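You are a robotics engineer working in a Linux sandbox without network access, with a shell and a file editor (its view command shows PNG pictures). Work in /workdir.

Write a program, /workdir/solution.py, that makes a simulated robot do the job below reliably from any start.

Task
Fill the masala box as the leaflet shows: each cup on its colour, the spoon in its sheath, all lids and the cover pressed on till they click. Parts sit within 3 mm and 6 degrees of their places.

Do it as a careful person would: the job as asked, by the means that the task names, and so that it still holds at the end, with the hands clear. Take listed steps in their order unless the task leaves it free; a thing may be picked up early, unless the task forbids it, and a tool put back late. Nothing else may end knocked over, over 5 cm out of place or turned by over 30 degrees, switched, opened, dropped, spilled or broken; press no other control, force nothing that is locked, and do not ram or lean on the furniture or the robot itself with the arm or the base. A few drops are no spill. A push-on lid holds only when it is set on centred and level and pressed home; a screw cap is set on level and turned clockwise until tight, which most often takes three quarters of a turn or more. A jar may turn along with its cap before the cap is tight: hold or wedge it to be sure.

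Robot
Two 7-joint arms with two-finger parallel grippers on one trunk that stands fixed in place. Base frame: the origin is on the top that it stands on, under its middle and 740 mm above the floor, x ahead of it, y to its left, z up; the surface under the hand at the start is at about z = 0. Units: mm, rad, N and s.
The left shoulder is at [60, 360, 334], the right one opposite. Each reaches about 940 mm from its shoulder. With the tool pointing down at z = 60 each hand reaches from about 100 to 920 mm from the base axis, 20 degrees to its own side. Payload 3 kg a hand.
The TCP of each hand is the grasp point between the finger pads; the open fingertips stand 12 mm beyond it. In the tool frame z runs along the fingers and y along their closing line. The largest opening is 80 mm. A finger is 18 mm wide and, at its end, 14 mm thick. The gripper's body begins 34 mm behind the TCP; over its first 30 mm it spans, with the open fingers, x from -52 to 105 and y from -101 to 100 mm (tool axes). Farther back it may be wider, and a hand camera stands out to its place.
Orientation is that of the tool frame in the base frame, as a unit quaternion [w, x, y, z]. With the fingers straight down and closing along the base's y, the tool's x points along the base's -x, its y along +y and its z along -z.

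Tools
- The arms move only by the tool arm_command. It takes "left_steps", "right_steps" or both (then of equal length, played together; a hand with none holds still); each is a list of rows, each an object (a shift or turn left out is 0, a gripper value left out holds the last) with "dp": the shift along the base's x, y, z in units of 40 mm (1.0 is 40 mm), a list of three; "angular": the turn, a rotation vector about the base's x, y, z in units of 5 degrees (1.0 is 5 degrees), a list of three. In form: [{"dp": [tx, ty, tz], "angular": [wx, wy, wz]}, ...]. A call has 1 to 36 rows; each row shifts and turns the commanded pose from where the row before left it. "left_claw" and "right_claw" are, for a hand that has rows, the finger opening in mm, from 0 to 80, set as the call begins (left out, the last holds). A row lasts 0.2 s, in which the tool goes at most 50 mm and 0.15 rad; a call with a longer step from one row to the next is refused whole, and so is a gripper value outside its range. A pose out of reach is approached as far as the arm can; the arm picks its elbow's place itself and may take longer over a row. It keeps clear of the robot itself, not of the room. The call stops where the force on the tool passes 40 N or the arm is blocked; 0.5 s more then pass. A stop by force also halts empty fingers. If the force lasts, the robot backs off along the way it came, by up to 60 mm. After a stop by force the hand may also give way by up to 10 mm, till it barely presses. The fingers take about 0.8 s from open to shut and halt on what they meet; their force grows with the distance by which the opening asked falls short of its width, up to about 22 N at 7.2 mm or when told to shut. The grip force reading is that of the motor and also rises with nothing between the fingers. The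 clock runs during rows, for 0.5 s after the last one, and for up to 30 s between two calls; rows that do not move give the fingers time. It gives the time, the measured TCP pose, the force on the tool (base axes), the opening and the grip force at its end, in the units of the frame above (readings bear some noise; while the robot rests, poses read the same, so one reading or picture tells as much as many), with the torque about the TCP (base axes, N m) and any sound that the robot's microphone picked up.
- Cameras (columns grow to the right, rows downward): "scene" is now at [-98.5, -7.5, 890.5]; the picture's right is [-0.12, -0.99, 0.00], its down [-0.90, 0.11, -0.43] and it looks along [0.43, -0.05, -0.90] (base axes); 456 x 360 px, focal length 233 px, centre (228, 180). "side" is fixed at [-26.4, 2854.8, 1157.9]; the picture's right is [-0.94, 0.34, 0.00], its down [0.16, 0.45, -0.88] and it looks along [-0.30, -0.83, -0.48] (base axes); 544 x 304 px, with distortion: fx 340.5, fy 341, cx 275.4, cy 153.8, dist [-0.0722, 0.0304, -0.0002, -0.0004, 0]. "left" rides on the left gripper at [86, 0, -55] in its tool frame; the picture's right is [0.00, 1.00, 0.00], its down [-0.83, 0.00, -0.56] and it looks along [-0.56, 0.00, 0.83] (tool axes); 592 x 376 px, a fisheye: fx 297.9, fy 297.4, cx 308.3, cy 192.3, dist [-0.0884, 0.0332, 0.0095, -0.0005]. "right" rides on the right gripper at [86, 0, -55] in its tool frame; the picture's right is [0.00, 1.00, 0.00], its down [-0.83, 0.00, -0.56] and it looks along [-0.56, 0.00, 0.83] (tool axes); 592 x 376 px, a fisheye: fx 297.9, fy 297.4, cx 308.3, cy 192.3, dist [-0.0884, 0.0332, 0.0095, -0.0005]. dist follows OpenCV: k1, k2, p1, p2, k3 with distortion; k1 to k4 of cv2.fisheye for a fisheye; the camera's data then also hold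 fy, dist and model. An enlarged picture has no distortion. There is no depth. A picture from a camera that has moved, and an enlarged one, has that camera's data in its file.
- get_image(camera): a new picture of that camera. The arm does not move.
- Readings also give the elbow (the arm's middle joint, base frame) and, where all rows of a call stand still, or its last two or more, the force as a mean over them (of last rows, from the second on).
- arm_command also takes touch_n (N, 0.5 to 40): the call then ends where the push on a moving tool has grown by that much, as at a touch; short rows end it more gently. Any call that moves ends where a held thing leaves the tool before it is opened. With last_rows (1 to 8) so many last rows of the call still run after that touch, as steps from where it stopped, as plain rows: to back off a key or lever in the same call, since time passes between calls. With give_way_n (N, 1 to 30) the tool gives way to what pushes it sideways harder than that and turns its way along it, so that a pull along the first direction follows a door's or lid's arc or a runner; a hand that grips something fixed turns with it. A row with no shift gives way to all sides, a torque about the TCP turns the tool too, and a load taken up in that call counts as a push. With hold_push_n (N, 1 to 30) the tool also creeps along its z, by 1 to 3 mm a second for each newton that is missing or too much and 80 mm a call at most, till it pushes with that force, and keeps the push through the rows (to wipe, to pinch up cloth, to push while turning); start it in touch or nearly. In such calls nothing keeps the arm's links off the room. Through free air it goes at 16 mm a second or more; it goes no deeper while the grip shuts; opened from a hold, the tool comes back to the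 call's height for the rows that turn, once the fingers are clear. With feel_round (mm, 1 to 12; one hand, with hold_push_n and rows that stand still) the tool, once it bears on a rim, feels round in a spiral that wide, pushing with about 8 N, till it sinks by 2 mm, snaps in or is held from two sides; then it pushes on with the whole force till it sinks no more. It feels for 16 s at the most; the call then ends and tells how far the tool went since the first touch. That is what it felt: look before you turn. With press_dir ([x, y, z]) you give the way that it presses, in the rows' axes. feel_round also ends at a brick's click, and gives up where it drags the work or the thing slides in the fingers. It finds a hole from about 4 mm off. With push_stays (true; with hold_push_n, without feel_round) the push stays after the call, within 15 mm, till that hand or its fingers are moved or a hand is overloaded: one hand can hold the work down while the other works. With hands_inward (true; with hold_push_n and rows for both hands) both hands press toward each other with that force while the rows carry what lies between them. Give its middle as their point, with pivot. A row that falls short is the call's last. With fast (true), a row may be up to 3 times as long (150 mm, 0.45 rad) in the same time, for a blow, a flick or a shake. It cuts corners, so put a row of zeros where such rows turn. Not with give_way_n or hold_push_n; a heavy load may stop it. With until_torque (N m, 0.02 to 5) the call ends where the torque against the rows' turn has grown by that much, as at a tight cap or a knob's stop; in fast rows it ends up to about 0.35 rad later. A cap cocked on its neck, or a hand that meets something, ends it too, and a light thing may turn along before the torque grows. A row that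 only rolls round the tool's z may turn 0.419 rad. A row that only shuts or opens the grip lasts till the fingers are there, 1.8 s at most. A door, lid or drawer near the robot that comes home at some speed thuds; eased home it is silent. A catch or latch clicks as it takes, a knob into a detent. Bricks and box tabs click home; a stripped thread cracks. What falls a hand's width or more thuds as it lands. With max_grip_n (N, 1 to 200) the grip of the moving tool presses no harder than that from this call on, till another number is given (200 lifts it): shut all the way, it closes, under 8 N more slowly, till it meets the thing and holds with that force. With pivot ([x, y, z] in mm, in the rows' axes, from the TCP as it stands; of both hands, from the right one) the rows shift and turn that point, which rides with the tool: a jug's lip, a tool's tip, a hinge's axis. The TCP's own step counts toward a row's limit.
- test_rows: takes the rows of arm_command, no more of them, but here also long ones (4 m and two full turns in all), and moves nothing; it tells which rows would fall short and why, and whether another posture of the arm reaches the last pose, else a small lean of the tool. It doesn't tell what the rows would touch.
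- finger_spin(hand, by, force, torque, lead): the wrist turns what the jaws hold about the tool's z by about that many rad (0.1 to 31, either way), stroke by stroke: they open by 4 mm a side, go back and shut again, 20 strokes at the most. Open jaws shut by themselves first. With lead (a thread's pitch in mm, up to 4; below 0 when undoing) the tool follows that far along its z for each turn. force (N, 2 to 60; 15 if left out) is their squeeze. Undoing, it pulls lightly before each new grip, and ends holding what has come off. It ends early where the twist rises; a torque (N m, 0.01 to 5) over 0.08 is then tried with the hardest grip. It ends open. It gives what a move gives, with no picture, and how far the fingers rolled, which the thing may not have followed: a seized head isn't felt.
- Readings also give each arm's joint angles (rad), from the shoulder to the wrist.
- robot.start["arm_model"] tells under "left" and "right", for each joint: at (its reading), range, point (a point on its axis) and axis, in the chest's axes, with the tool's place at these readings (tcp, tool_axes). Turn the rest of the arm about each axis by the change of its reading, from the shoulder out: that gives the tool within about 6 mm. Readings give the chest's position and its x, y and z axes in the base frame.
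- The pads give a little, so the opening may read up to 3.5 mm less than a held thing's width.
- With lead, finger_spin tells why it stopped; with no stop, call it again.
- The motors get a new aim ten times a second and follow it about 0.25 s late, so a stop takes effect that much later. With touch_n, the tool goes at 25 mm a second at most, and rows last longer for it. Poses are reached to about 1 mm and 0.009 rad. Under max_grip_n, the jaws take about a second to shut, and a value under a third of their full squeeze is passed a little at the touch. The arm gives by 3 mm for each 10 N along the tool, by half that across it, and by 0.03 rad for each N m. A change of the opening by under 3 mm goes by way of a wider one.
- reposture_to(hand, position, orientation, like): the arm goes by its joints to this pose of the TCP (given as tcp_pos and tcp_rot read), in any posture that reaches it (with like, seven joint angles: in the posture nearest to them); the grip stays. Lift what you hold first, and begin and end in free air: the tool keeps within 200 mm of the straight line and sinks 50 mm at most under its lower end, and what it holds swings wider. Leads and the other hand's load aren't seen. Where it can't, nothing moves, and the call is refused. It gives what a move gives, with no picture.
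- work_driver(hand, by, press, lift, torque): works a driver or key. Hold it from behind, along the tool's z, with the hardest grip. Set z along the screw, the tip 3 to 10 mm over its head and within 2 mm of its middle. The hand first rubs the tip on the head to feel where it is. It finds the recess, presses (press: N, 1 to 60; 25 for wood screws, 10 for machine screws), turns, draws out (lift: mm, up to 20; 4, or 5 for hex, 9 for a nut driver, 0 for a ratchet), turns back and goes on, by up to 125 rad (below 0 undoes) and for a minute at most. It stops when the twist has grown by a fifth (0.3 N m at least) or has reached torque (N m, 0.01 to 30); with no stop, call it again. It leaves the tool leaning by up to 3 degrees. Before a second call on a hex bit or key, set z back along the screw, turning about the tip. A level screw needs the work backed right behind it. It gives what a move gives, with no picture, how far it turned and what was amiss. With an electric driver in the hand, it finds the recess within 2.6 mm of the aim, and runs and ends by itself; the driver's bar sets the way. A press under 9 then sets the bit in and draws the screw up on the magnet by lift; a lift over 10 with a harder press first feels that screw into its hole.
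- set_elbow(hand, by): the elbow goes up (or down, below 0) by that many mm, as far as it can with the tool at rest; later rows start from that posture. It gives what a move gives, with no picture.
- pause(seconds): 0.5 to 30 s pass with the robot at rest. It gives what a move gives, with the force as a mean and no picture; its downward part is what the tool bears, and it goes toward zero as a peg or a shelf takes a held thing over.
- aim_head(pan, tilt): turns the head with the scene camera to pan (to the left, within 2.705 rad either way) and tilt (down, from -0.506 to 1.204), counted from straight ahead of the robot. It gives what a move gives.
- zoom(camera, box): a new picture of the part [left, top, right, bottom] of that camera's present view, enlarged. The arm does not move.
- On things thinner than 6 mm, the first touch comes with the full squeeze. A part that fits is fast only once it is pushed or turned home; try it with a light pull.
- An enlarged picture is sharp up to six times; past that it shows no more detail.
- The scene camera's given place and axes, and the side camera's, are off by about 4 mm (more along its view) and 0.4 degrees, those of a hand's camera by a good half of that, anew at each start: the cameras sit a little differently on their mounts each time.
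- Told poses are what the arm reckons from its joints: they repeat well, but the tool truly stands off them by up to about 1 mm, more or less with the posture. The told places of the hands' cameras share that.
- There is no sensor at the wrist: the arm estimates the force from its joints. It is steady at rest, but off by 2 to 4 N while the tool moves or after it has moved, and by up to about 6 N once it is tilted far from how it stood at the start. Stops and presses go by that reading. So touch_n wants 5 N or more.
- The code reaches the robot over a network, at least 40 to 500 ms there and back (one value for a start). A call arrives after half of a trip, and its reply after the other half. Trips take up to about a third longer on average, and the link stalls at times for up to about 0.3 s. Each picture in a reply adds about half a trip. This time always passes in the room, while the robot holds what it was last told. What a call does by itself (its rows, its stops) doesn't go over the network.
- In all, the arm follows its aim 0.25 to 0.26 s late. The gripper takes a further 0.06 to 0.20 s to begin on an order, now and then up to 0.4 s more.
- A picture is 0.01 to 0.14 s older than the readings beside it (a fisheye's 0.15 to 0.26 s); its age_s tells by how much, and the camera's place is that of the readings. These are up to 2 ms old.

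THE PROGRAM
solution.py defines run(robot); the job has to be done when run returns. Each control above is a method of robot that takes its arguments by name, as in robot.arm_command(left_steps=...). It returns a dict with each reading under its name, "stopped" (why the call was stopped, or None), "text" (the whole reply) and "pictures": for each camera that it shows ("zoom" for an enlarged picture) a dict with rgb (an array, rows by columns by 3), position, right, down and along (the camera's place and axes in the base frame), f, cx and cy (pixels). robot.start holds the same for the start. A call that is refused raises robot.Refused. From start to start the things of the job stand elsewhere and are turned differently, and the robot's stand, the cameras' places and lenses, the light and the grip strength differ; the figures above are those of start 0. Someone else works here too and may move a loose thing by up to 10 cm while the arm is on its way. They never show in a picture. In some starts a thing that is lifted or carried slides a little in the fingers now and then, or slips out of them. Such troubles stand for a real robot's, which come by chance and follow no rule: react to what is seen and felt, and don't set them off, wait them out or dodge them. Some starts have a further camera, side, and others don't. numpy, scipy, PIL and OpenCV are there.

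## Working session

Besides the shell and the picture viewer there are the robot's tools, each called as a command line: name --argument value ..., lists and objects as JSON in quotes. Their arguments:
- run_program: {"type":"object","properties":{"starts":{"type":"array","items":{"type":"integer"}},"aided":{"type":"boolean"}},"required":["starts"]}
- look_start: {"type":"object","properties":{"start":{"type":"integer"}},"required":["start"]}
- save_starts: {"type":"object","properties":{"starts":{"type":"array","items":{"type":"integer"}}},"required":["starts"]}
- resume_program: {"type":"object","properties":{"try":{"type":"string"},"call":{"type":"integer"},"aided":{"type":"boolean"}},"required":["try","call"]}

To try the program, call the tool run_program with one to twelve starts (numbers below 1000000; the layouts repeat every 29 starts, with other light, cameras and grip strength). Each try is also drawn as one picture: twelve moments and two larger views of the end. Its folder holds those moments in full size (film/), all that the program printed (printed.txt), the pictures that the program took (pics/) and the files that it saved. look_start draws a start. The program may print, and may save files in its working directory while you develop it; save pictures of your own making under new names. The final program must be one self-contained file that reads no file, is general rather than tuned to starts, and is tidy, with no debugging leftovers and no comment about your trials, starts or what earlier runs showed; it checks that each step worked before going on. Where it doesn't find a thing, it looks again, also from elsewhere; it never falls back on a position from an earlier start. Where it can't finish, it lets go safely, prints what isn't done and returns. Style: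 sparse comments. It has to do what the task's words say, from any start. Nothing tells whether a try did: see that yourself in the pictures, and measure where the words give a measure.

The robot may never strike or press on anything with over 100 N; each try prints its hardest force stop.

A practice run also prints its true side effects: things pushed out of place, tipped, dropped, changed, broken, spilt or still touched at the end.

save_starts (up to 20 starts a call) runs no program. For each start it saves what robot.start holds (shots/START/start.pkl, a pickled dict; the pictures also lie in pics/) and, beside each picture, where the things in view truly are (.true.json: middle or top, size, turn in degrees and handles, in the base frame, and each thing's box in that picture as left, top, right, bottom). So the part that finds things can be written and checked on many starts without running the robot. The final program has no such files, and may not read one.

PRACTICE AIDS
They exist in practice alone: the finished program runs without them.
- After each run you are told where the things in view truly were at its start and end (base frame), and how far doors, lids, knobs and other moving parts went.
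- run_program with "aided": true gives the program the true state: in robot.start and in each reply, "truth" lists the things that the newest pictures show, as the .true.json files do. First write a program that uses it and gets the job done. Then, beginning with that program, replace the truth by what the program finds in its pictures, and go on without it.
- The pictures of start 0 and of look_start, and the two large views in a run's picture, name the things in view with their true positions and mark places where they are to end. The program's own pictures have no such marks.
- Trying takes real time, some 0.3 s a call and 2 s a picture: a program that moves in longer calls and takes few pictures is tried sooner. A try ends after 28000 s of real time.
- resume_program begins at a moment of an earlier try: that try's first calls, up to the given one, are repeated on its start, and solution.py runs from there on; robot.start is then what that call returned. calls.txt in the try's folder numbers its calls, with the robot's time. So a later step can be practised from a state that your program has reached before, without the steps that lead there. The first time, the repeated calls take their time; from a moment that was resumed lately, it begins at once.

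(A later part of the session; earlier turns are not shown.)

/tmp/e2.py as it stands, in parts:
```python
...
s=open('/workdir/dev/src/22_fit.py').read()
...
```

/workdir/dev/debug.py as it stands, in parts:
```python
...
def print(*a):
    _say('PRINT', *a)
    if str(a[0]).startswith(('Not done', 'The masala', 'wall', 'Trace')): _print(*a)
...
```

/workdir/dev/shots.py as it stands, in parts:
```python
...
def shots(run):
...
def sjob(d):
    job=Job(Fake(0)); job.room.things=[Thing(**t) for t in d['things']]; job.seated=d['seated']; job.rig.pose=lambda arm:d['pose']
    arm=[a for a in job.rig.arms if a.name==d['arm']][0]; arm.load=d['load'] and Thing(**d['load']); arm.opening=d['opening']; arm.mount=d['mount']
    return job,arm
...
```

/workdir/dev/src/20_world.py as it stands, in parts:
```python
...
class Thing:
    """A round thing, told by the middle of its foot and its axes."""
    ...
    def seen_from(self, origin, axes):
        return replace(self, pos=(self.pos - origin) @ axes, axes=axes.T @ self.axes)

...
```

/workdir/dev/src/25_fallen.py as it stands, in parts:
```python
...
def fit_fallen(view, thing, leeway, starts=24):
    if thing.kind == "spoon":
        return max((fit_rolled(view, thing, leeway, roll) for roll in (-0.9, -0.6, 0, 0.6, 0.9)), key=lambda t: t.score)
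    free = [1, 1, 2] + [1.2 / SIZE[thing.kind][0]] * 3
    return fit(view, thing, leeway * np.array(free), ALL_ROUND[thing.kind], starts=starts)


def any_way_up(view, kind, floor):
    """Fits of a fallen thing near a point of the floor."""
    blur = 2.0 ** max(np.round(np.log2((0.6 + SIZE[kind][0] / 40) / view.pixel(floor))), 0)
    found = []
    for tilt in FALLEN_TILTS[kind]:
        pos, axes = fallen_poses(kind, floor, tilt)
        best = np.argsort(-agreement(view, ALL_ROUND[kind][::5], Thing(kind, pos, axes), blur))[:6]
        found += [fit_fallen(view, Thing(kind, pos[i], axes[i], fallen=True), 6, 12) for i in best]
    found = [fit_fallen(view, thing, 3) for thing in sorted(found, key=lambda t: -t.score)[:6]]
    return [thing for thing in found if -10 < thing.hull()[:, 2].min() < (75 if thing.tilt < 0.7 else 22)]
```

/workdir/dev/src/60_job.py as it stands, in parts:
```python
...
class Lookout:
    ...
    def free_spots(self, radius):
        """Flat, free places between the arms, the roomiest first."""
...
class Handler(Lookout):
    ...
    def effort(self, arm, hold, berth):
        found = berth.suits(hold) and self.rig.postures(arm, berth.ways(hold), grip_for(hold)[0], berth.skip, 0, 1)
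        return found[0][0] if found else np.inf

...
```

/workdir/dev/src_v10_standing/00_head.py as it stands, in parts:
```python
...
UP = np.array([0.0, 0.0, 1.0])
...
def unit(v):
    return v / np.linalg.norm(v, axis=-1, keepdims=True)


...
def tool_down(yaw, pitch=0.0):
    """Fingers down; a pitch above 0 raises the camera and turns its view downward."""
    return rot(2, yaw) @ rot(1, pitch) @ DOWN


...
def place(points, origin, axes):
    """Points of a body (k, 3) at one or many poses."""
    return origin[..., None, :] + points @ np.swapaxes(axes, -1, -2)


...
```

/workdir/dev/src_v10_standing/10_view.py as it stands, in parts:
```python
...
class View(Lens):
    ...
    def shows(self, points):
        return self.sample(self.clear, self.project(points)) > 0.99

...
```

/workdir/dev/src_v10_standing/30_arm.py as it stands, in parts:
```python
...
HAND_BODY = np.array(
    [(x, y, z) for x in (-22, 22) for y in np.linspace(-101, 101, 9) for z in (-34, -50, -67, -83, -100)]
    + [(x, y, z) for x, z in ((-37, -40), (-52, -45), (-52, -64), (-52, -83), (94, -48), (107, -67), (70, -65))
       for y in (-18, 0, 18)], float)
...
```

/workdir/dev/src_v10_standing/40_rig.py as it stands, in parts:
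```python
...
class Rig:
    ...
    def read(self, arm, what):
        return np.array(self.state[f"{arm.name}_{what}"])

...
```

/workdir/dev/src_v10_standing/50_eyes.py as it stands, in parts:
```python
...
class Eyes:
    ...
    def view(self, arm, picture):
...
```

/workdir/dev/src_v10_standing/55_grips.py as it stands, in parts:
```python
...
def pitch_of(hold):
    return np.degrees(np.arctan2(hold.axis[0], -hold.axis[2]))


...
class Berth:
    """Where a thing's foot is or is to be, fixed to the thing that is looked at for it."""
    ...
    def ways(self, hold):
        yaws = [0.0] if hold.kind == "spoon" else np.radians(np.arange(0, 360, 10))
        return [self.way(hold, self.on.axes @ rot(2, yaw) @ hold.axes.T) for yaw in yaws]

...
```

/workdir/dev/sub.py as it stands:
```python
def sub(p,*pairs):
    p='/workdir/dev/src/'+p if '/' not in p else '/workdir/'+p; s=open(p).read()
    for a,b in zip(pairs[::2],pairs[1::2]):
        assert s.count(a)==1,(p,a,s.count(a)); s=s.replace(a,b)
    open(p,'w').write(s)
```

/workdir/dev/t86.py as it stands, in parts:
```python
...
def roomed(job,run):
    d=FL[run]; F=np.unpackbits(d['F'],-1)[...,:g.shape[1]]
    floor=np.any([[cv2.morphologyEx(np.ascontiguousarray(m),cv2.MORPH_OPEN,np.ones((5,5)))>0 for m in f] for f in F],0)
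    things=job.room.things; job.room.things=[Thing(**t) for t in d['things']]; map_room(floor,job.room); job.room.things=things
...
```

```bash
cd /workdir; cat dev/src/50_eyes.py dev/src/55_grips.py; cat dev/t86.py dev/t87.py
```

```text
# ---------------------------------------------------------------- looking

CAMERA = np.array([86.0, 0.0, -55.0])


def outlooks(point, distance=350):
    """Poses in which the hand camera looks down on a point."""
    sight = rot(1, np.radians(-24)) @ UP
    axes = [(tool_down(yaw, np.radians(pitch)), cost) for pitch, cost in ((24, 0), (12, 0.5)) for yaw in YAWS]
    return [pose_only(a, point - a @ (distance * sight + CAMERA), cost) for a, cost in axes]


def poses_over(box):
    """Poses in which the hand camera keeps the box in view while the hand rolls."""
    offsets = np.vstack([ring(0, 170, 1), ring(30, 180, 6), ring(65, 210, 6)])
    return [pose_only(tool_down(yaw), box.pos + offset, np.hypot(*offset[:2]) / 30) for offset in offsets for yaw in YAWS[::2]]


def slant_outlooks(thing, distance=210):
    """Poses in which the hand camera sees a thing aslant."""
    poses = []
    for pitch, cost in ((0, 0), (15, 0), (30, 0.6)):
        for aside in (-0.6, -0.3, 0, 0.3, 0.6):
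            sight = unit(np.array([-0.4, aside, 1]))
            for axes in tool_down(YAWS, np.radians(pitch)):
                slant = between(-axes @ sight, thing.axis)
                if 0.55 < slant < 0.85:
                    poses.append(pose_only(axes, thing.at(25) - axes @ (distance * sight + CAMERA), cost))
    return poses


class Eyes:
    """Takes pictures with the hand cameras."""

    def __init__(self, rig):
        self.rig, self.lenses, self.balance = rig, {}, {}
        for arm in rig.arms:
            picture, (tcp, axes) = rig.state["pictures"][arm.name], rig.pose(arm)
            origin, camera = self.told(picture)
            self.lenses[arm] = Lens(picture, (origin - tcp) @ axes, axes.T @ camera)
            self.balance[arm] = np.ones(3, np.float32)

    @staticmethod
    def told(picture):
        return np.array(picture["position"]), np.array([picture["right"], picture["down"], picture["along"]]).T

    def view(self, arm, picture):
        tcp, axes = self.rig.pose(arm)
        origin, camera = self.told(picture)
        if arm.mount is not None:
            origin, camera = origin + axes @ arm.mount[:3], turn(axes @ arm.mount[3:]) @ camera
        view = View(picture, origin, camera).without(place(body, tcp, axes) for body in hand_bodies(arm.opening))
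        if view.fisheye is not None:
            shanks = [(11, s * (arm.opening / 2 + y), -z) for s in (1, -1) for y in range(13, 21) for z in range(16, 25)]
            grey = np.median(view.colour(place(np.array(shanks), tcp, axes)), 0)
            self.balance[arm] = grey.mean() / grey
        view.rgb *= self.balance[arm]
        return view

    def past_load(self, arm, view):
        if arm.load is None or arm.load.kind == "cover":
            return view
        return view.without([arm.load.carried(*self.rig.pose(arm)).hull()])

    def wide(self, arm):
        self.rig.calm(arm)
        return self.past_load(arm, self.view(arm, self.rig.ask("get_image", camera=arm.name)["pictures"][arm.name]))

    def close(self, arm, points):
        """An enlarged picture that takes in these points."""
        self.rig.calm(arm)
        lens, (tcp, axes) = self.lenses[arm], self.rig.pose(arm)
        uv = lens.project((points - tcp) @ axes)
        half = np.clip(np.ptp(uv, axis=0).max() / 2 + 22, 60, lens.size.min() / 2)
        middle = np.clip((uv.min(0) + uv.max(0)) / 2, half, lens.size - half)
        box = np.clip(np.r_[middle - half, middle + half], 0, np.tile(lens.size, 2))
        return self.view(arm, self.rig.ask("zoom", camera=arm.name, box=box.tolist())["pictures"]["zoom"])
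# ---------------------------------------------------------------- holding and placing

# Opening before the grip, width when held, and squeeze.
GRIPS = {"lid": (30, 13, 200), "capped": (30, 13, 200), "cup": (70, 52, 200), "cover": (46, 26, 200),
         "spoon": (28, 15.7, 12)}
RIM_GRIPS = {"lid": (78, 58.5, 200), "capped": GRIPS["cup"]}
HANDLE_GRIP = (16, 7, 200)
PITCH_COSTS = {0: 0, 15: 0.1, 30: 0.8, -15: 0.8, 40: 1.6, -27: 2, 50: 2.5, -38: 3, 58: 3.2, -48: 4, 70: 4, 85: 4.5}


def handle_hold(pitch, height):
    """A lying spoon in the tool's axes, with the fingertips just clear of the floor."""
    c, s = np.cos(np.radians(pitch)), abs(np.sin(np.radians(pitch)))
    tcp = np.array([12 * s + 9 * abs(c) - 3, 0, height + 12 * c])
    return Thing("spoon", np.zeros(3)).seen_from(tcp, tool_down(np.pi * (pitch < 0), np.radians(pitch)))


def holds(kind, awkward=False):
    """The ways to hold a kind of thing, plainest first: the thing in the tool's axes, with a cost."""
    thing = Thing(kind, np.zeros(3))
    if kind == "spoon" and awkward:
        return ([(handle_hold(pitch, 19), 0) for pitch in (-42, 62)]
                + [(handle_hold(pitch, height), 6) for pitch in (90, -90, 73, -70, 107, -110) for height in (18, 6)])
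    if kind == "spoon":
        return [(thing.seen_from(np.array([-5, 0, 53]), tool_down(yaw, np.radians(pitch))), cost)
                for yaw, pitch, cost in ((0, -10, 0), (np.pi, 10, 3))]
    tips = {"lid": 12.5, "capped": 12.5 + LID_ON_CUP, "cup": 10, "cover": 16}[kind]
    found = []
    for pitch, cost in PITCH_COSTS.items():
        c, s = np.cos(np.radians(pitch)), abs(np.sin(np.radians(pitch)))
        for lean, shy in ((0, 3), (0.17, 0), (-0.17, 0), (0.17, 3), (-0.17, 3)) if awkward else ((0, 0),):
            tcp = [np.sign(pitch) * (np.clip(12 * s - 9 * c, 0, 8.2) + shy), 0, tips + 12 * c + 9 * s + 20 * abs(lean)]
            found.append((thing.seen_from(np.array(tcp), rot(0, lean) @ tool_down(0, np.radians(pitch))), cost + shy / 3))
    # What lies upside down is taken across its rim, to be turned over.
    for pitch in (92, 115, 130, 143, 160) if awkward and kind in RIM_GRIPS else ():
        axes = tool_down(0, np.radians(pitch))
        found.append((thing.seen_from((4.5 if kind == "lid" else 12) * UP - 5 * axes[:, 2], axes), pitch / 20))
    return found


def pitch_of(hold):
    return np.degrees(np.arctan2(hold.axis[0], -hold.axis[2]))


def grip_for(hold):
    if hold.kind == "spoon" and abs(pitch_of(hold)) > 30:
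        return HANDLE_GRIP
    return (RIM_GRIPS if pitch_of(hold) > 90 else GRIPS)[hold.kind]


def squared(load):
    """A load as the closing pads leave it: midway between them and square to their faces."""
    height = SIZE[load.kind][1] - 5
    axes = swing(load.axis, load.axis * [1, 0, 1]) @ load.axes
    return replace(load, axes=axes, pos=load.at(height) * [1, 0, 1] - height * axes[:, 2])


@dataclass
class Berth:
    """Where a thing's foot is or is to be, fixed to the thing that is looked at for it."""
    on: Thing
    offset: tuple = (0, 0, 0)
    lift: float = 25
    back: tuple = (0, 0, -70)
    pitches: tuple = (-180, 180)

    @property
    def foot(self):
        return self.on.pos + self.on.axes @ self.offset

    @property
    def skip(self):
        return () if self.on.kind == "box" else (self.on,)

    def outskirts(self):
        """What a picture of the berth has to take in."""
        if self.on.kind in ("box", "spot"):
            return self.foot + np.vstack([ring(60, z, 8) for z in (0, 30)])
        return self.on.hull()

    def way(self, hold, axes):
        """The approach that turns the tool least from these axes."""
        # What is held too steeply for the hand to clear the table is set down on its edge.
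        lean, pitch = 0, pitch_of(hold)
        if self.on.kind == "spot" and hold.kind != "spoon":
            lean = np.radians(pitch - np.clip(pitch, -36, 65 if hold.kind == "capped" else 60 if pitch > 90 else 50))
        if hold.kind == "spoon":
            axes = self.on.axes @ hold.axes.T
        else:
            axes = swing(axes @ rot(1, lean) @ hold.axis, self.on.axis) @ axes
        end = self.foot + SIZE[hold.kind][0] * abs(np.sin(lean)) * UP - axes @ hold.pos
        gate = end + self.lift * (-axes[:, 2] if self.on.fallen else self.on.axis)
        return Approach(axes, gate + axes @ self.back, gate, end)

    def ways(self, hold):
        yaws = [0.0] if hold.kind == "spoon" else np.radians(np.arange(0, 360, 10))
        return [self.way(hold, self.on.axes @ rot(2, yaw) @ hold.axes.T) for yaw in yaws]

    def suits(self, hold):
        return self.pitches[0] < pitch_of(hold) < self.pitches[1]
exec(open('/workdir/dev/shots.py').read())
import re
FL={}
for d in pickle.load(open('/workdir/dev/floors.pkl','rb')):
    if d['a']==0: FL[d['run']]=d
g=floor_grid()
def roomed(job,run):
    d=FL[run]; F=np.unpackbits(d['F'],-1)[...,:g.shape[1]]
    floor=np.any([[cv2.morphologyEx(np.ascontiguousarray(m),cv2.MORPH_OPEN,np.ones((5,5)))>0 for m in f] for f in F],0)
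    things=job.room.things; job.room.things=[Thing(**t) for t in d['things']]; map_room(floor,job.room); job.room.things=things
if __name__=='__main__':
  for run,kind,lo,hi in (('037_start607','lid',188,280),('037_start605','lid',164,270),('037_start611','capped',554,600)):
    S=shots(run); log=open(f'/workdir/runs/{run}/log.txt').read()
    ends=[int(m) for m in re.findall(r'\[ *(\d+) +\d+\] +find_fallen',log)]
    for e in [e for e in ends if lo<e<hi][:4]:
        w=max(n for n,d in S.items() if n<=e and d['pic'].get('model')=='fisheye'); d=S[w]
        job,arm=sjob(d); roomed(job,run); job.room.things=[t for t in job.room.things if not t.fallen]; v=sview(d)
        near=v.origin*[1,1,0]; spots=[near]+odd_places(v,job.room,near)
        T=[t for t in d['truth'] if t.get('tilt',0)>40]
        best=[]
        for n in range(w+1,e+1):
            if n in S:
                z=sview(S[n]); spot=job.room.under(z.origin+z.axes[:,2]*(z.origin[2]-26)/-z.axes[2,2])
                f=[t for t in any_way_up(unexplained(z,job.room),kind,spot) if job.room.gap(t.hull(), skip=job.room.things).mean() > 0]
                if f: best.append(max(f,key=lambda t:t.score))
        print(run,e,'true',[t['centre'] for t in T][:1],'spots',np.array(spots)[:,:2].round().tolist(),'fits',[(b.at(12)[:2].round().tolist(),round(float(b.score),2)) for b in sorted(best,key=lambda t:-t.score)[:3]],flush=True)
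exec(open('/workdir/dev/t86.py').read().split("if __name__")[0])
ims=[]
for run,e,pos in (('037_start607',209,[491.2,-22.8,37.7]),('037_start605',228,[531.1,-63.4,39.5]),('037_start605',201,[531.4,-54,39]),('037_start607',221,[453,75,20])):
    S=shots(run); w=max(n for n,d in S.items() if n<=e and d['pic'].get('model')=='fisheye'); d=S[w]
    job,arm=sjob(d); roomed(job,run); job.room.things=[t for t in job.room.things if not t.fallen]
    def spot(z): return job.room.under(z.origin+z.axes[:,2]*(z.origin[2]-26)/-z.axes[2,2])
    z=min((sview(S[n]) for n in range(w+1,e+1) if n in S),key=lambda z:apart(spot(z),np.array(pos)))
    u=unexplained(z,job.room); f=max(any_way_up(u,'lid',spot(z)),key=lambda t:t.score); print(f.pos,np.degrees(f.tilt),f.score,job.room.leaflet,z.origin)
    a=draw(u,f,ALL_ROUND['lid']); b=np.repeat((np.linalg.norm(u.fields[0],axis=-1)*255).clip(0,255).astype('u1')[...,None],3,2)
    ims.append(cv2.resize(np.vstack([a,b]),(420,840),interpolation=cv2.INTER_AREA))
cv2.imwrite('dev/a.png',np.hstack(ims))
```

```bash
cd /workdir; cat dev/sub.py; python - <<'P'
exec(open('dev/sub.py').read())
sub('dev/src/25_fallen.py',
'''def any_way_up(view, kind, floor):
''','''def credible(view, thing):
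    """Whether a fit lies on the floor, in view, and is not a lid seen edge on, which any straight edge would match."""
    hull = thing.hull()
    edge_on = thing.kind == "lid" and abs(unit(view.origin - thing.pos) @ thing.axis) < 0.35
    return -10 < hull[:, 2].min() < (75 if thing.tilt < 0.7 else 22) and view.shows(hull).mean() > 0.6 and not edge_on


def any_way_up(view, kind, floor):
''',
'''    found = [fit_fallen(view, thing, 3) for thing in sorted(found, key=lambda t: -t.score)[:6]]
    return [thing for thing in found if -10 < thing.hull()[:, 2].min() < (75 if thing.tilt < 0.7 else 22)]''',
'''    found = sorted((thing for thing in found if credible(view, thing)), key=lambda t: -t.score)[:6]
    return [thing for thing in (fit_fallen(view, thing, 3) for thing in found) if credible(view, thing)]''')
P
dev/build.sh; cat dev/shots.py; time python dev/t87.py
```

```text
def sub(p,*pairs):
    p='/workdir/dev/src/'+p if '/' not in p else '/workdir/'+p; s=open(p).read()
    for a,b in zip(pairs[::2],pairs[1::2]):
        assert s.count(a)==1,(p,a,s.count(a)); s=s.replace(a,b)
    open(p,'w').write(s)
1890 lines
exec(open('/workdir/dev/data.py').read())
def shots(run):
    run=sorted(_g.glob(f'/workdir/runs/{run}*'),key=len)[0] if not run.startswith('/') else run
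    out={}
    with open(run+'/shots.pkl','rb') as f:
        while True:
            try: d=pickle.load(f)
            except EOFError: break
            out[d['n']]=d
    return out
def sview(d):
    p=dict(d['pic'],rgb=cv2.imdecode(d['pic']['rgb'],1)); tcp,axes=d['pose']; o,c=Eyes.told(p)
    if d['mount'] is not None: o,c=o+axes@d['mount'][:3],turn(axes@d['mount'][3:])@c
    v=View(p,o,c).without(place(b,tcp,axes) for b in hand_bodies(d['opening'])); v.rgb*=d['balance']; return v
def sjob(d):
    job=Job(Fake(0)); job.room.things=[Thing(**t) for t in d['things']]; job.seated=d['seated']; job.rig.pose=lambda arm:d['pose']
    arm=[a for a in job.rig.arms if a.name==d['arm']][0]; arm.load=d['load'] and Thing(**d['load']); arm.opening=d['opening']; arm.mount=d['mount']
    return job,arm
def bgr(v): return np.ascontiguousarray(v.rgb[...,::-1].clip(0,255).astype('u1'))
[446.69 -14.42  23.94] 46.97193587572969 0.15904526273722058 (np.float64(495.0), np.float64(-415.0), np.float64(25.0)) [391.5   12.09 298.73]Traceback (most recent call last):
  File "/workdir/dev/t87.py", line 8, in <module>
    u=unexplained(z,job.room); f=max(any_way_up(u,'lid',spot(z)),key=lambda t:t.score); print(f.pos,np.degrees(f.tilt),f.score,job.room.leaflet,z.origin)
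                                 ~~~^^^^^^^^^^^^^^^^^^^^^^^^^^^^^^^^^^^^^^^^^^^^^^^^^^
ValueError: max() iterable argument is empty

real	0m12.176s
user	0m12.729s
sys	0m0.780s
```

```bash
cd /workdir; time python dev/t86.py
```

```text
037_start607 195 true [[380.0, -37.0, 24.0]] spots [[387.0, 11.0], [384.0, -36.0], [462.0, -24.0], [501.0, 77.0], [188.0, -22.0], [446.0, 125.0], [264.0, 128.0]] fits [([420.0, 33.0], 0.13), ([408.0, 71.0], 0.12)]
037_start607 209 true [[380.0, -37.0, 24.0]] spots [[392.0, 12.0], [374.0, -41.0], [463.0, -25.0], [295.0, -10.0], [185.0, -26.0], [461.0, 229.0], [503.0, 76.0]] fits [([460.0, -6.0], 0.21), ([432.0, -27.0], 0.2), ([427.0, -26.0], 0.19)]
037_start607 221 true [[380.0, -37.0, 24.0]] spots [[388.0, 12.0], [379.0, -36.0], [463.0, -23.0], [498.0, 75.0], [291.0, -20.0], [444.0, 127.0], [261.0, 129.0]] fits [([460.0, 65.0], 0.26), ([456.0, 34.0], 0.21), ([414.0, 49.0], 0.15)]
037_start607 234 true [[380.0, -37.0, 24.0]] spots [[393.0, 11.0], [387.0, -38.0], [464.0, -25.0], [188.0, -22.0], [291.0, -17.0], [503.0, 77.0], [270.0, 131.0]] fits [([380.0, -36.0], 0.41), ([380.0, -36.0], 0.39), ([385.0, -46.0], 0.35)]
037_start605 173 true [[482.0, 145.0, 25.0]] spots [[478.0, 87.0], [462.0, 140.0], [514.0, -73.0], [568.0, 56.0], [372.0, 210.0], [564.0, -18.0], [378.0, -57.0]] fits [([529.0, 69.0], 0.25), ([546.0, 57.0], 0.19), ([533.0, 65.0], 0.18)]
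037_start605 201 true [[482.0, 145.0, 25.0]] spots [[569.0, -45.0], [516.0, -81.0], [459.0, 12.0], [498.0, 91.0]] fits [([544.0, 14.0], 0.2), ([543.0, -7.0], 0.18), ([538.0, -40.0], 0.17)]
037_start605 228 true [[482.0, 145.0, 25.0]] spots [[569.0, -46.0], [516.0, -81.0], [468.0, 136.0], [449.0, -66.0], [468.0, 21.0]] fits [([536.0, -59.0], 0.18), ([509.0, -67.0], 0.14)]
037_start605 264 true [[482.0, 145.0, 25.0]] spots [[569.0, -45.0], [514.0, -85.0], [463.0, 137.0], [558.0, 171.0], [453.0, -63.0], [468.0, 21.0]] fits [([506.0, -71.0], 0.21), ([506.0, -75.0], 0.17)]
037_start611 564 true [[491.0, -301.0, 33.0]] spots [[469.0, -109.0], [516.0, -75.0], [481.0, -291.0], [468.0, -105.0], [240.0, -71.0], [526.0, -417.0]] fits [([494.0, -80.0], 0.26), ([491.0, -80.0], 0.25)]
037_start611 573 true [[491.0, -301.0, 33.0]] spots [[468.0, -109.0], [517.0, -75.0], [486.0, -291.0], [526.0, -417.0], [511.0, 180.0]] fits [([493.0, -77.0], 0.21), ([491.0, -90.0], 0.18), ([494.0, -122.0], 0.08)]
037_start611 582 true [[491.0, -301.0, 33.0]] spots [[468.0, -108.0], [517.0, -75.0], [483.0, -292.0], [508.0, 180.0]] fits [([480.0, -102.0], 0.2), ([487.0, -102.0], 0.2), ([492.0, -92.0], 0.17)]
037_start611 593 true [[491.0, -301.0, 33.0]] spots [[468.0, -105.0], [517.0, -74.0], [238.0, -70.0], [478.0, -259.0]] fits [([476.0, -102.0], 0.18), ([479.0, -102.0], 0.18), ([496.0, -120.0], 0.11)]
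real	3m39.120s
user	4m6.237s
sys	0m8.289s
```

```bash
cd /workdir; grep -n "no place to put" -B25 runs/037_start607/log.txt | cut -c1-200 | head -80; cat dev/inject_path.py
```

```text
488-[1227 2047]   clear_hands ()
489-[1245 2052]   find_fallen -> <lid [ 280.8 -163.3    6.8] t16.1 s0.45>  err [-1.3  0.9  1.3] tilt 150
490-[1245 2052]   stand_up (<lid [ 280.8 -163.3    6.8] t16.1 s0.45>)
491-[1245 2052]     choose -> (None, None, None) 
492-[1245 2052]     choose -> (right, <lid [11.1  5.2 28.3] t151.4 s0.00>, <lid [ 280.8 -163.3    6.8] t16.1 s0.45>) pitch -27
493-[1245 2052]     shift ((<lid [ 280.8 -163.3    6.8] t16.1 s0.45>))
494-[1245 2052]       choose -> (None, None, None) 
495-[1245 2052]       choose -> (right, <lid [11.1  5.2 28.3] t151.4 s0.00>, <lid [ 280.8 -163.3    6.8] t16.1 s0.45>) pitch -27
496-[1245 2052]       pick (right, <lid [11.1  5.2 28.3] t151.4 s0.00>, <lid [ 280.8 -163.3    6.8] t16.1 s0.45>)
497-[1251 2111]         measure -> None 
498-[1251 2111]   PRINT picking up what fell: the lid is not as it seemed
499-[1251 2111]   clear_hands ()
500-[1271 2124]   find_fallen -> <lid [381.9 -46.5  30.8] t122.7 s0.46>  err [-0.8  0.2  0.4] tilt 123
501-[1271 2124]   stand_up (<lid [381.9 -46.5  30.8] t122.7 s0.46>)
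502-[1271 2124]     choose -> (None, None, None) 
503-[1271 2124]     choose -> (right, <lid [-4.5  0.   4.8] t88.0 s0.00>, <lid [381.9 -46.5  30.8] t122.7 s0.46>) pitch 92
504-[1271 2124]     shift ((<lid [381.9 -46.5  30.8] t122.7 s0.46>))
505-[1271 2124]       choose -> (None, None, None) 
506-[1271 2124]       choose -> (right, <lid [-4.5  0.   4.8] t88.0 s0.00>, <lid [381.9 -46.5  30.8] t122.7 s0.46>) pitch 92
507-[1271 2124]       pick (right, <lid [-4.5  0.   4.8] t88.0 s0.00>, <lid [381.9 -46.5  30.8] t122.7 s0.46>)
508-[1272 2176]         grip -> 78.1 
509-[1279 2188]         measure -> <lid [382.7 -47.7  29.4] t122.5 s0.52>  err [ 0.  -0.9 -1. ] tilt 123
510-[1282 2193]         lower -> -0.0 way [379.4 -42.2  31.1] lean 36 yaw -74 off [0.4 0.3 0. ] F [-1.   0.5 -0.7]
511-[1283 2195]         grip -> 58.0 
512-[1284 2197]       put_down (right)
513:[1284 2197]   PRINT picking up what fell: there is no place to put the lid down
514-[1284 2197]   clear_hands ()
515-[1285 2200]     put_down (right)
516:[1285 2200] PRINT fenugreek cup capped and seated: there is no place to put the lid down
517-[1285 2200] clear_hands ()
518-[1285 2200]   put_down (right)
519:[1285 2200] PRINT fenugreek cup capped and seated: there is no place to put the lid down
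520-[1285 2200] clear_hands ()
521-[1285 2200]   put_down (right)
522:[1285 2200] PRINT fenugreek cup capped and seated: there is no place to put the lid down
523-[1285 2200] clear_hands ()
524-[1285 2200]   put_down (right)
525:[1285 2200] PRINT fenugreek cup capped and seated: there is no place to put the lid down
526-[1285 2200] clear_hands ()
527-[1285 2200]   put_down (right)
528:[1285 2200] PRINT fenugreek cup capped and seated: there is no place to put the lid down
529-[1285 2200] clear_hands ()
530-[1285 2200]   put_down (right)
531:[1285 2200] PRINT fenugreek cup capped and seated: there is no place to put the lid down
532-[1285 2200] clear_hands ()
533-[1285 2200]   put_down (right)
534:[1285 2200] PRINT fenugreek cup capped and seated: there is no place to put the lid down
535-[1285 2200] clear_hands ()
536-[1285 2200]   put_down (right)
537:[1285 2200] PRINT fenugreek cup capped and seated: there is no place to put the lid down
538-[1285 2200] clear_hands ()
539-[1285 2200]   put_down (right)
540:[1285 2200] PRINT fenugreek cup capped and seated: there is no place to put the lid down
541-[1285 2200] clear_hands ()
542-[1285 2200]   put_down (right)
543:[1285 2200] PRINT while clearing the hands: there is no place to put the lid down
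_PLAN = {}
_repose0 = Rig.repose
def _repose2(self, arm, goal, halvings=2):
    load, R, job = arm.load, _LOG['R'], _LOG['job']
    tag = load and not load.fallen and _PLAN.pop((load.kind, len(job.seated)), None)
    if not tag: return _repose0(self, arm, goal, halvings)
    q = self.joints(arm)
    _repose0(self, arm, q + (goal - q) * R.uniform(0.1, 1))
    tcp, axes = self.pose(arm)
    self.slide(arm, [(tcp + (8 if load.kind == 'cover' else 3) * UP, 20)], turn(rot(2, R.uniform(0, 7))[:, 0] * R.uniform(0.03, 0.1 if load.kind == 'cover' else 0.25)) @ axes)
    _say('DROP', load.kind, 'path', self.pose(arm)[0], 'box', apart(self.pose(arm)[0], job.one('box').pos).round())
    self.grip(arm, 45); self.call(arm, 'pause', seconds=2)
    self.grip(arm, 0)
    raise Trouble('injection failed')
Rig.repose = _repose2
_run1 = run
def run(robot):
    R = _LOG['R'] = np.random.default_rng(int(abs(robot.start['left_tcp_pos'][0]) * 100 + abs(robot.start['right_tcp_pos'][1]) * 77))
    k = R.permutation(7)
    _PLAN.update({('lid', k[0]): 1, ('lid', k[1]): 1, ('capped', k[2]): 1, ('capped', k[3]): 1, ('cover', 7): 1})
    _say('PLAN', [(a, int(b)) for a, b in _PLAN])
    _run1(robot)
```

```bash
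cd /workdir; cat dev/src/30_arm.py dev/src/40_rig.py
```

```text
# ---------------------------------------------------------------- the arms

UPPER_ARM = np.array([82.5, 0.0, 316.0])
FOREARM = np.array([-82.5, 0.0, 384.0])
WRIST_TO_TCP = np.array([-88.0, 0.0, 207.0])
# Balls (x, y, z, radius) round the right arm's shoulder, upper arm, elbow, forearm and wrist; the left mirrors it.
LINK_BALLS = [np.array(b, float) for b in (
    [(0, 60, 0, 62), (0, -60, 0, 62)],
    [(0, 0, 100, 62), (0, 0, 200, 62), (10, 0, 270, 55)],
    [(0, 55, 0, 60), (0, -55, 0, 60), (-72, 0, 40, 55), (-82, 0, 110, 60)],
    [(0, 0, -200, 58), (0, 60, -120, 50), (0, 75, -50, 50), (0, 70, 0, 55)],
    [(0, 0, 0, 52), (-88, 0, -30, 42), (-88, 0, 0, 50), (-88, 0, 60, 47)])]
LINK_RADII = np.concatenate(LINK_BALLS)[:, 3]
WRIST_BALLS = 7
HAND_BODY = np.array(
    [(x, y, z) for x in (-22, 22) for y in np.linspace(-101, 101, 9) for z in (-34, -50, -67, -83, -100)]
    + [(x, y, z) for x, z in ((-37, -40), (-52, -45), (-52, -64), (-52, -83), (94, -48), (107, -67), (70, -65))
       for y in (-18, 0, 18)], float)


def finger_points(opening):
    half = opening / 2
    return np.array([(s * x, t * (half + y), z) for s in (-1, 0, 1) for t in (-1, 1)
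                     for x, y, z in ((9, 0, 12), (9, 14, 12), (10, 14, -3), (11, 22, -12), (13, 31, -22))])


def hand_bodies(opening):
    """Convex bodies round the fingers and the palm."""
    fingers = finger_points(opening)
    fingers = np.vstack([fingers, fingers * [1, 1, 0] - 34 * UP]) * [1.15, 1, 1]
    palm = np.array([(x, y, z) for x in (25, -25) for y in np.linspace(-105, 105, 15) for z in (-30, -60)], float)
    return [palm] + [np.vstack([fingers[s * fingers[:, 1] > 0] + [0, s * y, 1] for y in (-0.5, 2)]) for s in (1, -1)]


class Arm:
    """Kinematics of one arm, with what is known of its hand."""

    def __init__(self, name, model, chest):
        self.name = name
        self.shoulder = np.add(chest, model["point"][0])
        self.low, self.high = np.array(model["range"]).T
        self.sign = np.ones(7)
        self.sign[::2] = np.sign(model["axis"][0][2])
        self.mount = None
        self.load = None
        self.opening = 80.0
        self.rest = None
        self.refused = []

    def forward(self, q):
        """TCP, tool axes and the middles of the link balls for rows of joint angles."""
        q = np.atleast_2d(q) * self.sign
        r1 = rot(2, q[:, 0])
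        r3 = r1 @ rot(1, q[:, 1]) @ rot(2, q[:, 2])
        r4 = r3 @ rot(1, q[:, 3])
        r5 = r4 @ rot(2, q[:, 4])
        r6 = r5 @ rot(1, q[:, 5])
        shoulder = np.tile(self.shoulder, (len(q), 1))
        elbow = shoulder + r3 @ UPPER_ARM
        wrist = elbow + r4 @ FOREARM
        frames = zip(LINK_BALLS, (shoulder, shoulder, elbow, wrist, wrist), (r1, r3, r4, r5, r6))
        balls = np.concatenate([place(b[:, :3] * [1, self.sign[0], 1], origin, axes) for b, origin, axes in frames], 1)
        return wrist + r6 @ WRIST_TO_TCP, r6 @ rot(2, q[:, 6]), balls

    def inverse(self, tcp, axes, roll):
        """Joint angles (4 branches, n, 7) for n poses, each with its last joint given; NaN if none."""
        r6 = axes @ rot(2, -roll)
        reach = tcp - self.shoulder - r6 @ WRIST_TO_TCP
        a, b = np.linalg.norm(UPPER_ARM), np.linalg.norm(FOREARM)
        v6 = np.einsum("nij,ni->nj", r6, reach)
        found = []
        with np.errstate(invalid="ignore"):
            q4 = (np.arccos((np.sum(reach ** 2, -1) - a * a - b * b) / (2 * a * b))
                  + between(UPPER_ARM, UP) + between(FOREARM, UP))
            v4 = rot(1, -q4) @ UPPER_ARM + FOREARM
            for s in (1, -1):
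                q6 = s * np.arccos(v4[:, 2] / np.hypot(v6[:, 0], v6[:, 2])) - np.arctan2(v6[:, 0], v6[:, 2])
                v5 = np.einsum("nij,nj->ni", rot(1, q6), v6)
                q5 = np.arctan2(0, v4[:, 0]) - np.arctan2(v5[:, 1], v5[:, 0])
                r3 = r6 @ rot(1, -q6) @ rot(2, -q5) @ rot(1, -q4)
                for t in (1, -1):
                    found.append(np.stack([
                        np.arctan2(t * r3[:, 1, 2], t * r3[:, 0, 2]), t * np.arccos(r3[:, 2, 2]),
                        np.arctan2(t * r3[:, 2, 1], -t * r3[:, 2, 0]), q4, q5, q6, roll], -1))
        middle = (self.low + self.high) / 2
        return wrap(np.array(found) * self.sign - middle) + middle

    def plain_roll(self, tcp, axes):
        """The last joint's angle that puts the wrist between the shoulder and the tool."""
        outward = np.einsum("nij,ni->nj", axes, (tcp - self.shoulder) * [1, 1, 0])
        return -np.arctan2(-outward[:, 1], -outward[:, 0])

    def slack(self, q):
        return np.nan_to_num(np.minimum(q - self.low, self.high - q).min(-1), nan=-1.0)


# ---------------------------------------------------------------- moving

REST = np.array([330.0, 520.0, 520.0])
MAST_TOP = np.array([-10.0, 0.0, 950.0])


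@dataclass
class Approach:
    """The tool's way from free air, through a gate, to where it works."""
    axes: np.ndarray
    start: np.ndarray
    gate: np.ndarray
    end: np.ndarray
    cost: float = 0.0


def pose_only(axes, tcp, cost=0.0):
    return Approach(axes, tcp, tcp, tcp, cost)


class Rig:
    """Moves the arms without touching the room."""

    def __init__(self, robot, room):
        self.robot, self.room, self.state = robot, room, robot.start
        self.arms = [Arm(name, robot.start["arm_model"][name], robot.start["chest position"])
                     for name in ("left", "right")]
        self.failed, self.dropped = [], None
        self.still = self.clicked = False
        for arm, side in zip(self.arms, (1, -1)):
            tcp, axes = REST[None] * [1, side, 1], tool_down([0.0])
            options = arm.inverse(tcp, axes, arm.plain_roll(tcp, axes))[:, 0]
            arm.rest = min(options[arm.slack(options) > 0.1], key=lambda q: abs(q[2]) + abs(q[4]))

    def read(self, arm, what):
        return np.array(self.state[f"{arm.name}_{what}"])

    def pose(self, arm):
        return self.read(arm, "tcp_pos"), Rotation.from_quat(np.roll(self.read(arm, "tcp_rot"), -1)).as_matrix()

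    def joints(self, arm):
        return self.read(arm, "joint angles")

    def other(self, arm):
        return self.arms[arm is self.arms[0]]

    def hand_gap(self, tcp, axes, opening, load=None, skip=()):
        """The distance of a hand and its load to the room, and their points."""
        body = place(HAND_BODY if load is None else np.vstack([HAND_BODY, load.hull()]), tcp, axes)
        fingers = place(finger_points(opening), tcp, axes)
        gaps = self.room.gap(body, skip), self.room.above_floor(body), self.room.gap(fingers, skip, True)
        return np.concatenate(gaps, -1).min(-1), np.concatenate([body, fingers], -2)

    def gaps(self, arm, q, other_q, opening, load=None, skip=()):
        """For rows of joint angles: the distances to the room and to what the robot keeps free round itself."""
        tcp, axes, balls = arm.forward(q)
        room, hand = self.hand_gap(tcp, axes, opening, load, skip)
        links = np.minimum(self.room.gap(balls[:, 4:], skip), self.room.above_floor(balls[:, 4:])) - LINK_RADII[4:]
        room = np.minimum(room, links.min(1))
        points = np.concatenate([balls[:, 4:], hand], 1)
        radii = np.concatenate([LINK_RADII[4:], np.zeros(hand.shape[1])])
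        far = len(LINK_RADII) - 4 - WRIST_BALLS
        own = np.minimum(self.base_gap(points[:, far:], arm.shoulder),
                         self.ball_gap(points[:, far:], balls[:, :3], LINK_RADII[:3]) - 27) - radii[far:]
        other = self.other(arm)
        other_tcp, other_axes, other_balls = other.forward(other_q)
        other_hand = place(np.array([(0, -70, -55), (0, 70, -55), (0, 0, -25), (80, 0, -55)]), other_tcp, other_axes)
        rest = np.min([
            self.ball_gap(points, np.concatenate([other_balls, other_hand], 1), np.r_[LINK_RADII, [55] * 4]) - 72,
            self.base_gap(points, other.shoulder) - 4, self.column_gap(points, MAST_TOP, 92)], 0)
        return room, np.minimum(own.min(1), (rest - radii).min(1))

    def base_gap(self, points, shoulder):
        foot = np.maximum(apart(points, shoulder) - 104, points[..., 2] - 155)
        return np.minimum(foot, self.column_gap(points, shoulder, 80))

    @staticmethod
    def column_gap(points, top, radius):
        return np.hypot(apart(points, top), np.maximum(points[..., 2] - top[2], 0)) - radius

    @staticmethod
    def ball_gap(points, middles, radii):
        return np.min([np.linalg.norm(points - middles[:, None, k], axis=-1) - r for k, r in enumerate(radii)], 0)

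    def postures(self, arm, approaches, opening, skip=(), nearness=0.4, enough=4):
        """The feasible approaches as (cost, approach, joint angles at its start), best first."""
        if approaches:
            ends = (np.array([getattr(a, k) for a in approaches]) for k in ("end", "axes"))
            approaches = [a for a, gap in zip(approaches, self.hand_gap(*ends, opening, None, skip)[0]) if gap > 2]
        if not approaches:
            return []
        spread = np.radians(np.arange(-180, 180, 10))
        which = np.repeat(np.arange(len(approaches)), len(spread))
        axes, start, gate, end, cost = (np.array([getattr(a, k) for a in approaches], float)[which]
                                        for k in ("axes", "start", "gate", "end", "cost"))
        for way in self.failed:
            cost += 3 * ((np.linalg.norm(end - way.end, axis=1) < 20) & (np.abs(axes - way.axes).max((1, 2)) < 0.5))
        roll = arm.plain_roll(end, axes) + np.tile(spread, len(approaches))
        q = np.array([arm.inverse(tcp, axes, roll) for tcp in (start, gate, end)])
        slack, sweep = arm.slack(q).min(0), np.ptp(q, axis=0)
        branch, i = np.nonzero((slack > 0.07) & (sweep[..., 3:].max(-1) < 0.8))
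        q, slack, sweep = q[:, branch, i], slack[branch, i], sweep[branch, i]
        cost = (cost[i] + 5 * np.maximum(0.3 - slack, 0) + 0.6 * np.abs(q[2, :, 2]) + 0.4 * np.abs(q[2, :, 4])
                + 0.5 * sweep.max(1, initial=0) + nearness * np.abs(q[0] - self.joints(arm)).max(1, initial=0))
        for refused in arm.refused:
            cost += 3 * (np.abs(q[0] - refused).max(1, initial=0) < 0.4)
        found, other_q = {}, self.other(arm).rest
        for batch in np.array_split(np.argsort(cost), max(1, len(cost) // 60)):
            if not len(batch) or (len(found) >= enough and cost[batch[0]] > min(f[0] for f in found.values())):
                break
            room, own = np.minimum(self.gaps(arm, q[0, batch], other_q, opening, arm.load, skip),
                                   self.gaps(arm, q[2, batch], other_q, opening, None, skip))
            total = cost[batch] + 0.15 * np.maximum(20 - room, 0) + 0.2 * np.maximum(12 - own, 0)
            for k in np.nonzero((room > 2) & (own > 0))[0]:
                n = which[i[batch[k]]]
                if total[k] < found.get(n, [np.inf])[0]:
                    found[n] = (total[k], approaches[n], q[0, batch[k]])
        return sorted(found.values(), key=lambda f: f[0])

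    def handiest(self, approaches):
        return min(self.arms, key=lambda arm: min((f[0] for f in self.postures(arm, approaches, arm.opening)), default=np.inf))

    def route(self, arm, goal):
        """Joint angles to pass through on a clear way to the goal, by a lazily checked road map."""
        start = self.joints(arm)
        gaps = partial(self.gaps, arm, other_q=self.joints(self.other(arm)), opening=arm.opening, load=arm.load)
        upright = arm.load.axes if arm.load and not arm.load.fallen else DOWN
        tcp, axes, _ = arm.forward([start, goal])
        room, own = gaps([start, goal])
        least_room, least_own = min(15, room.min() - 1), min(11, own.min() - 2)
        lowest = min(tcp[:, 2].min() - 15, 130)
        lean = 1.2 if arm.load is None else 0.3 if arm.load.kind == "cup" else 0.7
        lean = max(lean, between(axes @ upright[:, 2], UP).max() + 0.05)

        def fine(q):
            p, r, _ = arm.forward(q)
            a, b = gaps(q)
            return (a > least_room) & (b > least_own) & (p[:, 2] > lowest) & (between(r @ upright[:, 2], UP) < lean)

        def clear(a, b):
            return fine(np.linspace(a, b, int(np.abs(a - b).max() / 0.04) + 3)[1:-1]).all()

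        if clear(start, goal):
            return [goal]
        n = 6000
        share = RANDOM.uniform(-0.1, 1.1, (n, 1))
        via = tcp[0] + share * (tcp[1] - tcp[0]) + RANDOM.normal(size=(n, 3)) * [70, 70, 50] + [15, 0, 25]
        level = rot(2, RANDOM.uniform(-np.pi, np.pi, n)) @ upright.T
        nodes = arm.inverse(via, level, RANDOM.uniform(-np.pi, np.pi, n)).reshape(-1, 7)
        nodes = nodes[arm.slack(nodes) > 0.1]
        detour = np.linalg.norm(nodes - start, axis=1) + np.linalg.norm(nodes - goal, axis=1)
        nodes = nodes[np.argsort(detour * RANDOM.uniform(1, 1.5, len(nodes)))[:700]]
        nodes = np.vstack([start, goal, nodes[fine(nodes)][:350]])
        length = np.linalg.norm(nodes[:, None] - nodes, axis=-1)
        cost, passed = length + 0.25 * length ** 2 + 0.5, set()
        for _ in range(400):
            _, before = dijkstra(cost, indices=0, return_predecessors=True)
            if before[1] < 0:
                break
            way = [1]
            while way[0]:
                way.insert(0, before[way[0]])
            for a, b in zip(way, way[1:]):
                if (a, b) not in passed and not clear(nodes[a], nodes[b]):
                    cost[a, b] = cost[b, a] = 0
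                    break
                passed.add((a, b))
            else:
                k, short = 0, []
                while way[k] != 1:
                    k = next(j for j in range(len(way) - 1, k, -1) if j == k + 1 or clear(nodes[way[k]], nodes[way[j]]))
                    short.append(nodes[way[k]])
                return short
        raise NoWay(f"no clear way for the {arm.name} arm")

    def ask(self, control, **arguments):
        """Runs one of the robot's controls and listens for a click."""
        try:
            reply = getattr(self.robot, control)(**arguments)
        except self.robot.Refused as why:
            raise NoWay(f"{control} was refused: {why}")
        self.clicked |= any(line.startswith("heard") and ("snap" in line or "click" in line)
                            for line in reply["text"].split("\n"))
        return reply

    def call(self, arm, control, **arguments):
        """Moves an arm and makes sure that the hand still has its load."""
        self.state, self.still = self.ask(control, **arguments), control == "pause"
        arm.opening = max(float(self.read(arm, "width")), 0.0)
        if arm.load and (arm.opening < 4 or "left the" in (self.state["stopped"] or "")):
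            self.dropped, arm.load = arm.load.carried(*self.pose(arm)), None
            raise Slipped(f"the {self.dropped.kind} slipped out of the {arm.name} hand")

    def repose(self, arm, goal, halvings=2):
        """Goes by the joints; in halves where the tool would swing wide or the robot finds no way."""
        start = self.joints(arm)
        tcp, axes, _ = arm.forward(np.linspace(start, goal, 17))
        wide = (np.linalg.norm(tcp - np.linspace(tcp[0], tcp[-1], 17), axis=1).max() > 170
                or tcp[:, 2].min() < tcp[[0, -1], 2].min() - 40)
        if not wide:
            try:
                self.call(arm, "reposture_to", hand=arm.name, position=tcp[-1].tolist(), like=goal.tolist(),
                          orientation=np.roll(Rotation.from_matrix(axes[-1]).as_quat(), 1).tolist())
                if self.state["stopped"]:
                    raise Trouble(self.state["stopped"])
                return
            except NoWay:
                if not halvings:
                    raise
        for q in ((start + goal) / 2, goal):
            self.repose(arm, q, halvings - (not wide))

    def travel(self, arm, goal):
        if np.abs(goal - self.joints(arm)).max() > 0.02:
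            for q in self.route(arm, goal):
                self.repose(arm, q)

    def park(self, arm):
        if np.abs(arm.rest - self.joints(arm)).max() > 0.15:
            self.travel(arm, arm.rest)

    def rows(self, arm, legs, axes):
        """Rows from the tool's pose through (place, row length) pairs; the first leg also turns it."""
        here, now = self.pose(arm)
        spin, rows = Rotation.from_matrix(axes @ now.T).as_rotvec(), []
        for there, step in legs:
            n = int(max(1, np.ceil(np.linalg.norm(there - here) / step), np.ceil(np.linalg.norm(spin) / 0.1)))
            rows += [{"dp": ((there - here) / n / 40).tolist(), "angular": (np.degrees(spin) / n / 5).tolist()}] * n
            here, spin = there, np.zeros(3)
        return {f"{arm.name}_steps": rows}

    def reaches(self, arm, way):
        rows = self.rows(arm, [(way.gate, 25), (way.end, 25)], way.axes)
        return "every row is in reach" in self.ask("test_rows", **rows)["text"]

    def go(self, arm, approaches, skip=()):
        """Goes to the start of the best approach that the arm can follow."""
        self.park(self.other(arm))
        why = f"the {arm.name} arm cannot get there"
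        for _ in range(6):
            found = self.postures(arm, approaches, arm.opening, skip)
            if not found:
                break
            _, way, q = found[0]
            approaches = [other for other in approaches if other is not way]
            try:
                self.travel(arm, q)
                if way.end is way.start or self.reaches(arm, way):
                    return way
            except NoWay as trouble:
                why = trouble
            arm.refused.append(q)
        raise NoWay(why)

    def slide(self, arm, legs, axes=None, **options):
        """Straight moves; tells whether something stopped them."""
        self.call(arm, "arm_command", **self.rows(arm, legs, self.pose(arm)[1] if axes is None else axes), **options)
        return bool(self.state["stopped"]) or "hand out of reach" in self.state["text"]

    def calm(self, arm):
        if not self.still:
            self.call(arm, "pause", seconds=0.5)

    def stay(self, arm, rows=1, **options):
        self.call(arm, "arm_command", **{f"{arm.name}_steps": [{}] * rows}, **options)

    def grip(self, arm, opening, force=200):
        self.stay(arm, **{f"{arm.name}_claw": float(opening)}, max_grip_n=force)
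        return arm.opening
```

```bash
cd /workdir; cat > dev/t88.py <<'P'
exec(open('/workdir/dev/t86.py').read().split("if __name__")[0])
run='037_start607'; S=shots(run); n=max(k for k in S if k<=1284); d=S[n]
job,arm=sjob(d); roomed(job,run); job.room.things=[t for t in job.room.things if not t.fallen]
print([(t.kind,t.pos.round().tolist()) for t in job.room.things])
print([s.pos.round().tolist() for s in islice(job.free_spots(32.5),12)])
for p in (88,89.5,92,96,115,130,143):
    axes=tool_down(0,np.radians(p)); hold=Thing('lid',np.zeros(3),fallen=True).seen_from(4.5*UP-5*axes[:,2],axes); arm.load=hold; arm.opening=58
    print(p,pitch_of(hold),[round(float(job.effort(arm,hold,Berth(s,lift=40,back=(-20,0,-55)))),1) for s in islice(job.free_spots(32.5),12)])
    w=Berth(next(job.free_spots(32.5)),lift=40,back=(-20,0,-55)).ways(hold)[0]
    b=place(HAND_BODY,w.end,w.axes); print('   lowest body',b[:,2].min(), w.end)
P
python dev/t88.py
```

```text
[('box', [326.0, -191.0, 0.0]), ('cover', [365.0, -589.0, 13.0]), ('cup', [131.0, -117.0, 0.0]), ('cup', [120.0, 152.0, 0.0]), ('holder', [201.0, -6.0, 12.0]), ('capped', [326.0, -191.0, 4.0]), ('capped', [383.0, -162.0, 4.0]), ('capped', [379.0, -226.0, 4.0]), ('capped', [329.0, -127.0, 4.0]), ('capped', [322.0, -255.0, 4.0]), ('spoon', [411.0, -195.0, 4.0])]
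[[330.0, 15.0, 12.0], [330.0, 65.0, 12.0], [380.0, 10.0, 12.0], [380.0, 60.0, 12.0], [280.0, 75.0, 12.0], [330.0, 115.0, 12.0], [380.0, 110.0, 12.0], [280.0, 125.0, 12.0], [330.0, 165.0, 12.0], [380.0, 160.0, 12.0], [280.0, 175.0, 12.0], [235.0, 100.0, 12.0]]
88 88.0 [1.2, 1.1, 1.1, 1.2, 1.1, 1.1, 1.3, 1.2, 1.3, 1.3, 1.3, 1.2]
   lowest body 26.013131355402997 [331.06  15.    36.92]
89.5 89.5 [1.1, 1.1, 1.0, 1.1, 1.1, 1.1, 1.2, 1.1, 1.2, 1.2, 1.2, 1.1]
   lowest body 26.54168756550424 [330.97  15.    37.45]
92 92.0 [inf, inf, inf, inf, inf, inf, inf, inf, inf, inf, inf, inf]
   lowest body 11.415513730722115 [331.95  15.    33.95]
96 96.00000000000001 [inf, inf, inf, inf, inf, inf, inf, inf, inf, inf, inf, inf]
   lowest body 12.946920420453157 [331.69  15.    35.48]
115 115.0 [2.2, 2.3, 2.2, 2.4, 2.3, 2.4, 2.5, 2.4, 2.4, 2.5, 2.5, 2.3]
   lowest body 18.712758273237256 [330.64  15.    41.25]
130 130.0 [1.8, 1.9, 1.9, 2.0, 1.9, 2.0, 2.1, 2.0, 2.1, 2.1, 2.1, 1.9]
   lowest body 21.226701961274394 [330.1   15.    43.76]
143 143.0 [1.8, 1.8, 1.8, 1.9, 1.8, 2.0, 2.0, 1.9, 2.0, 2.0, 2.0, 1.9]
   lowest body 21.795202521856712 [329.86  15.    44.33]
```

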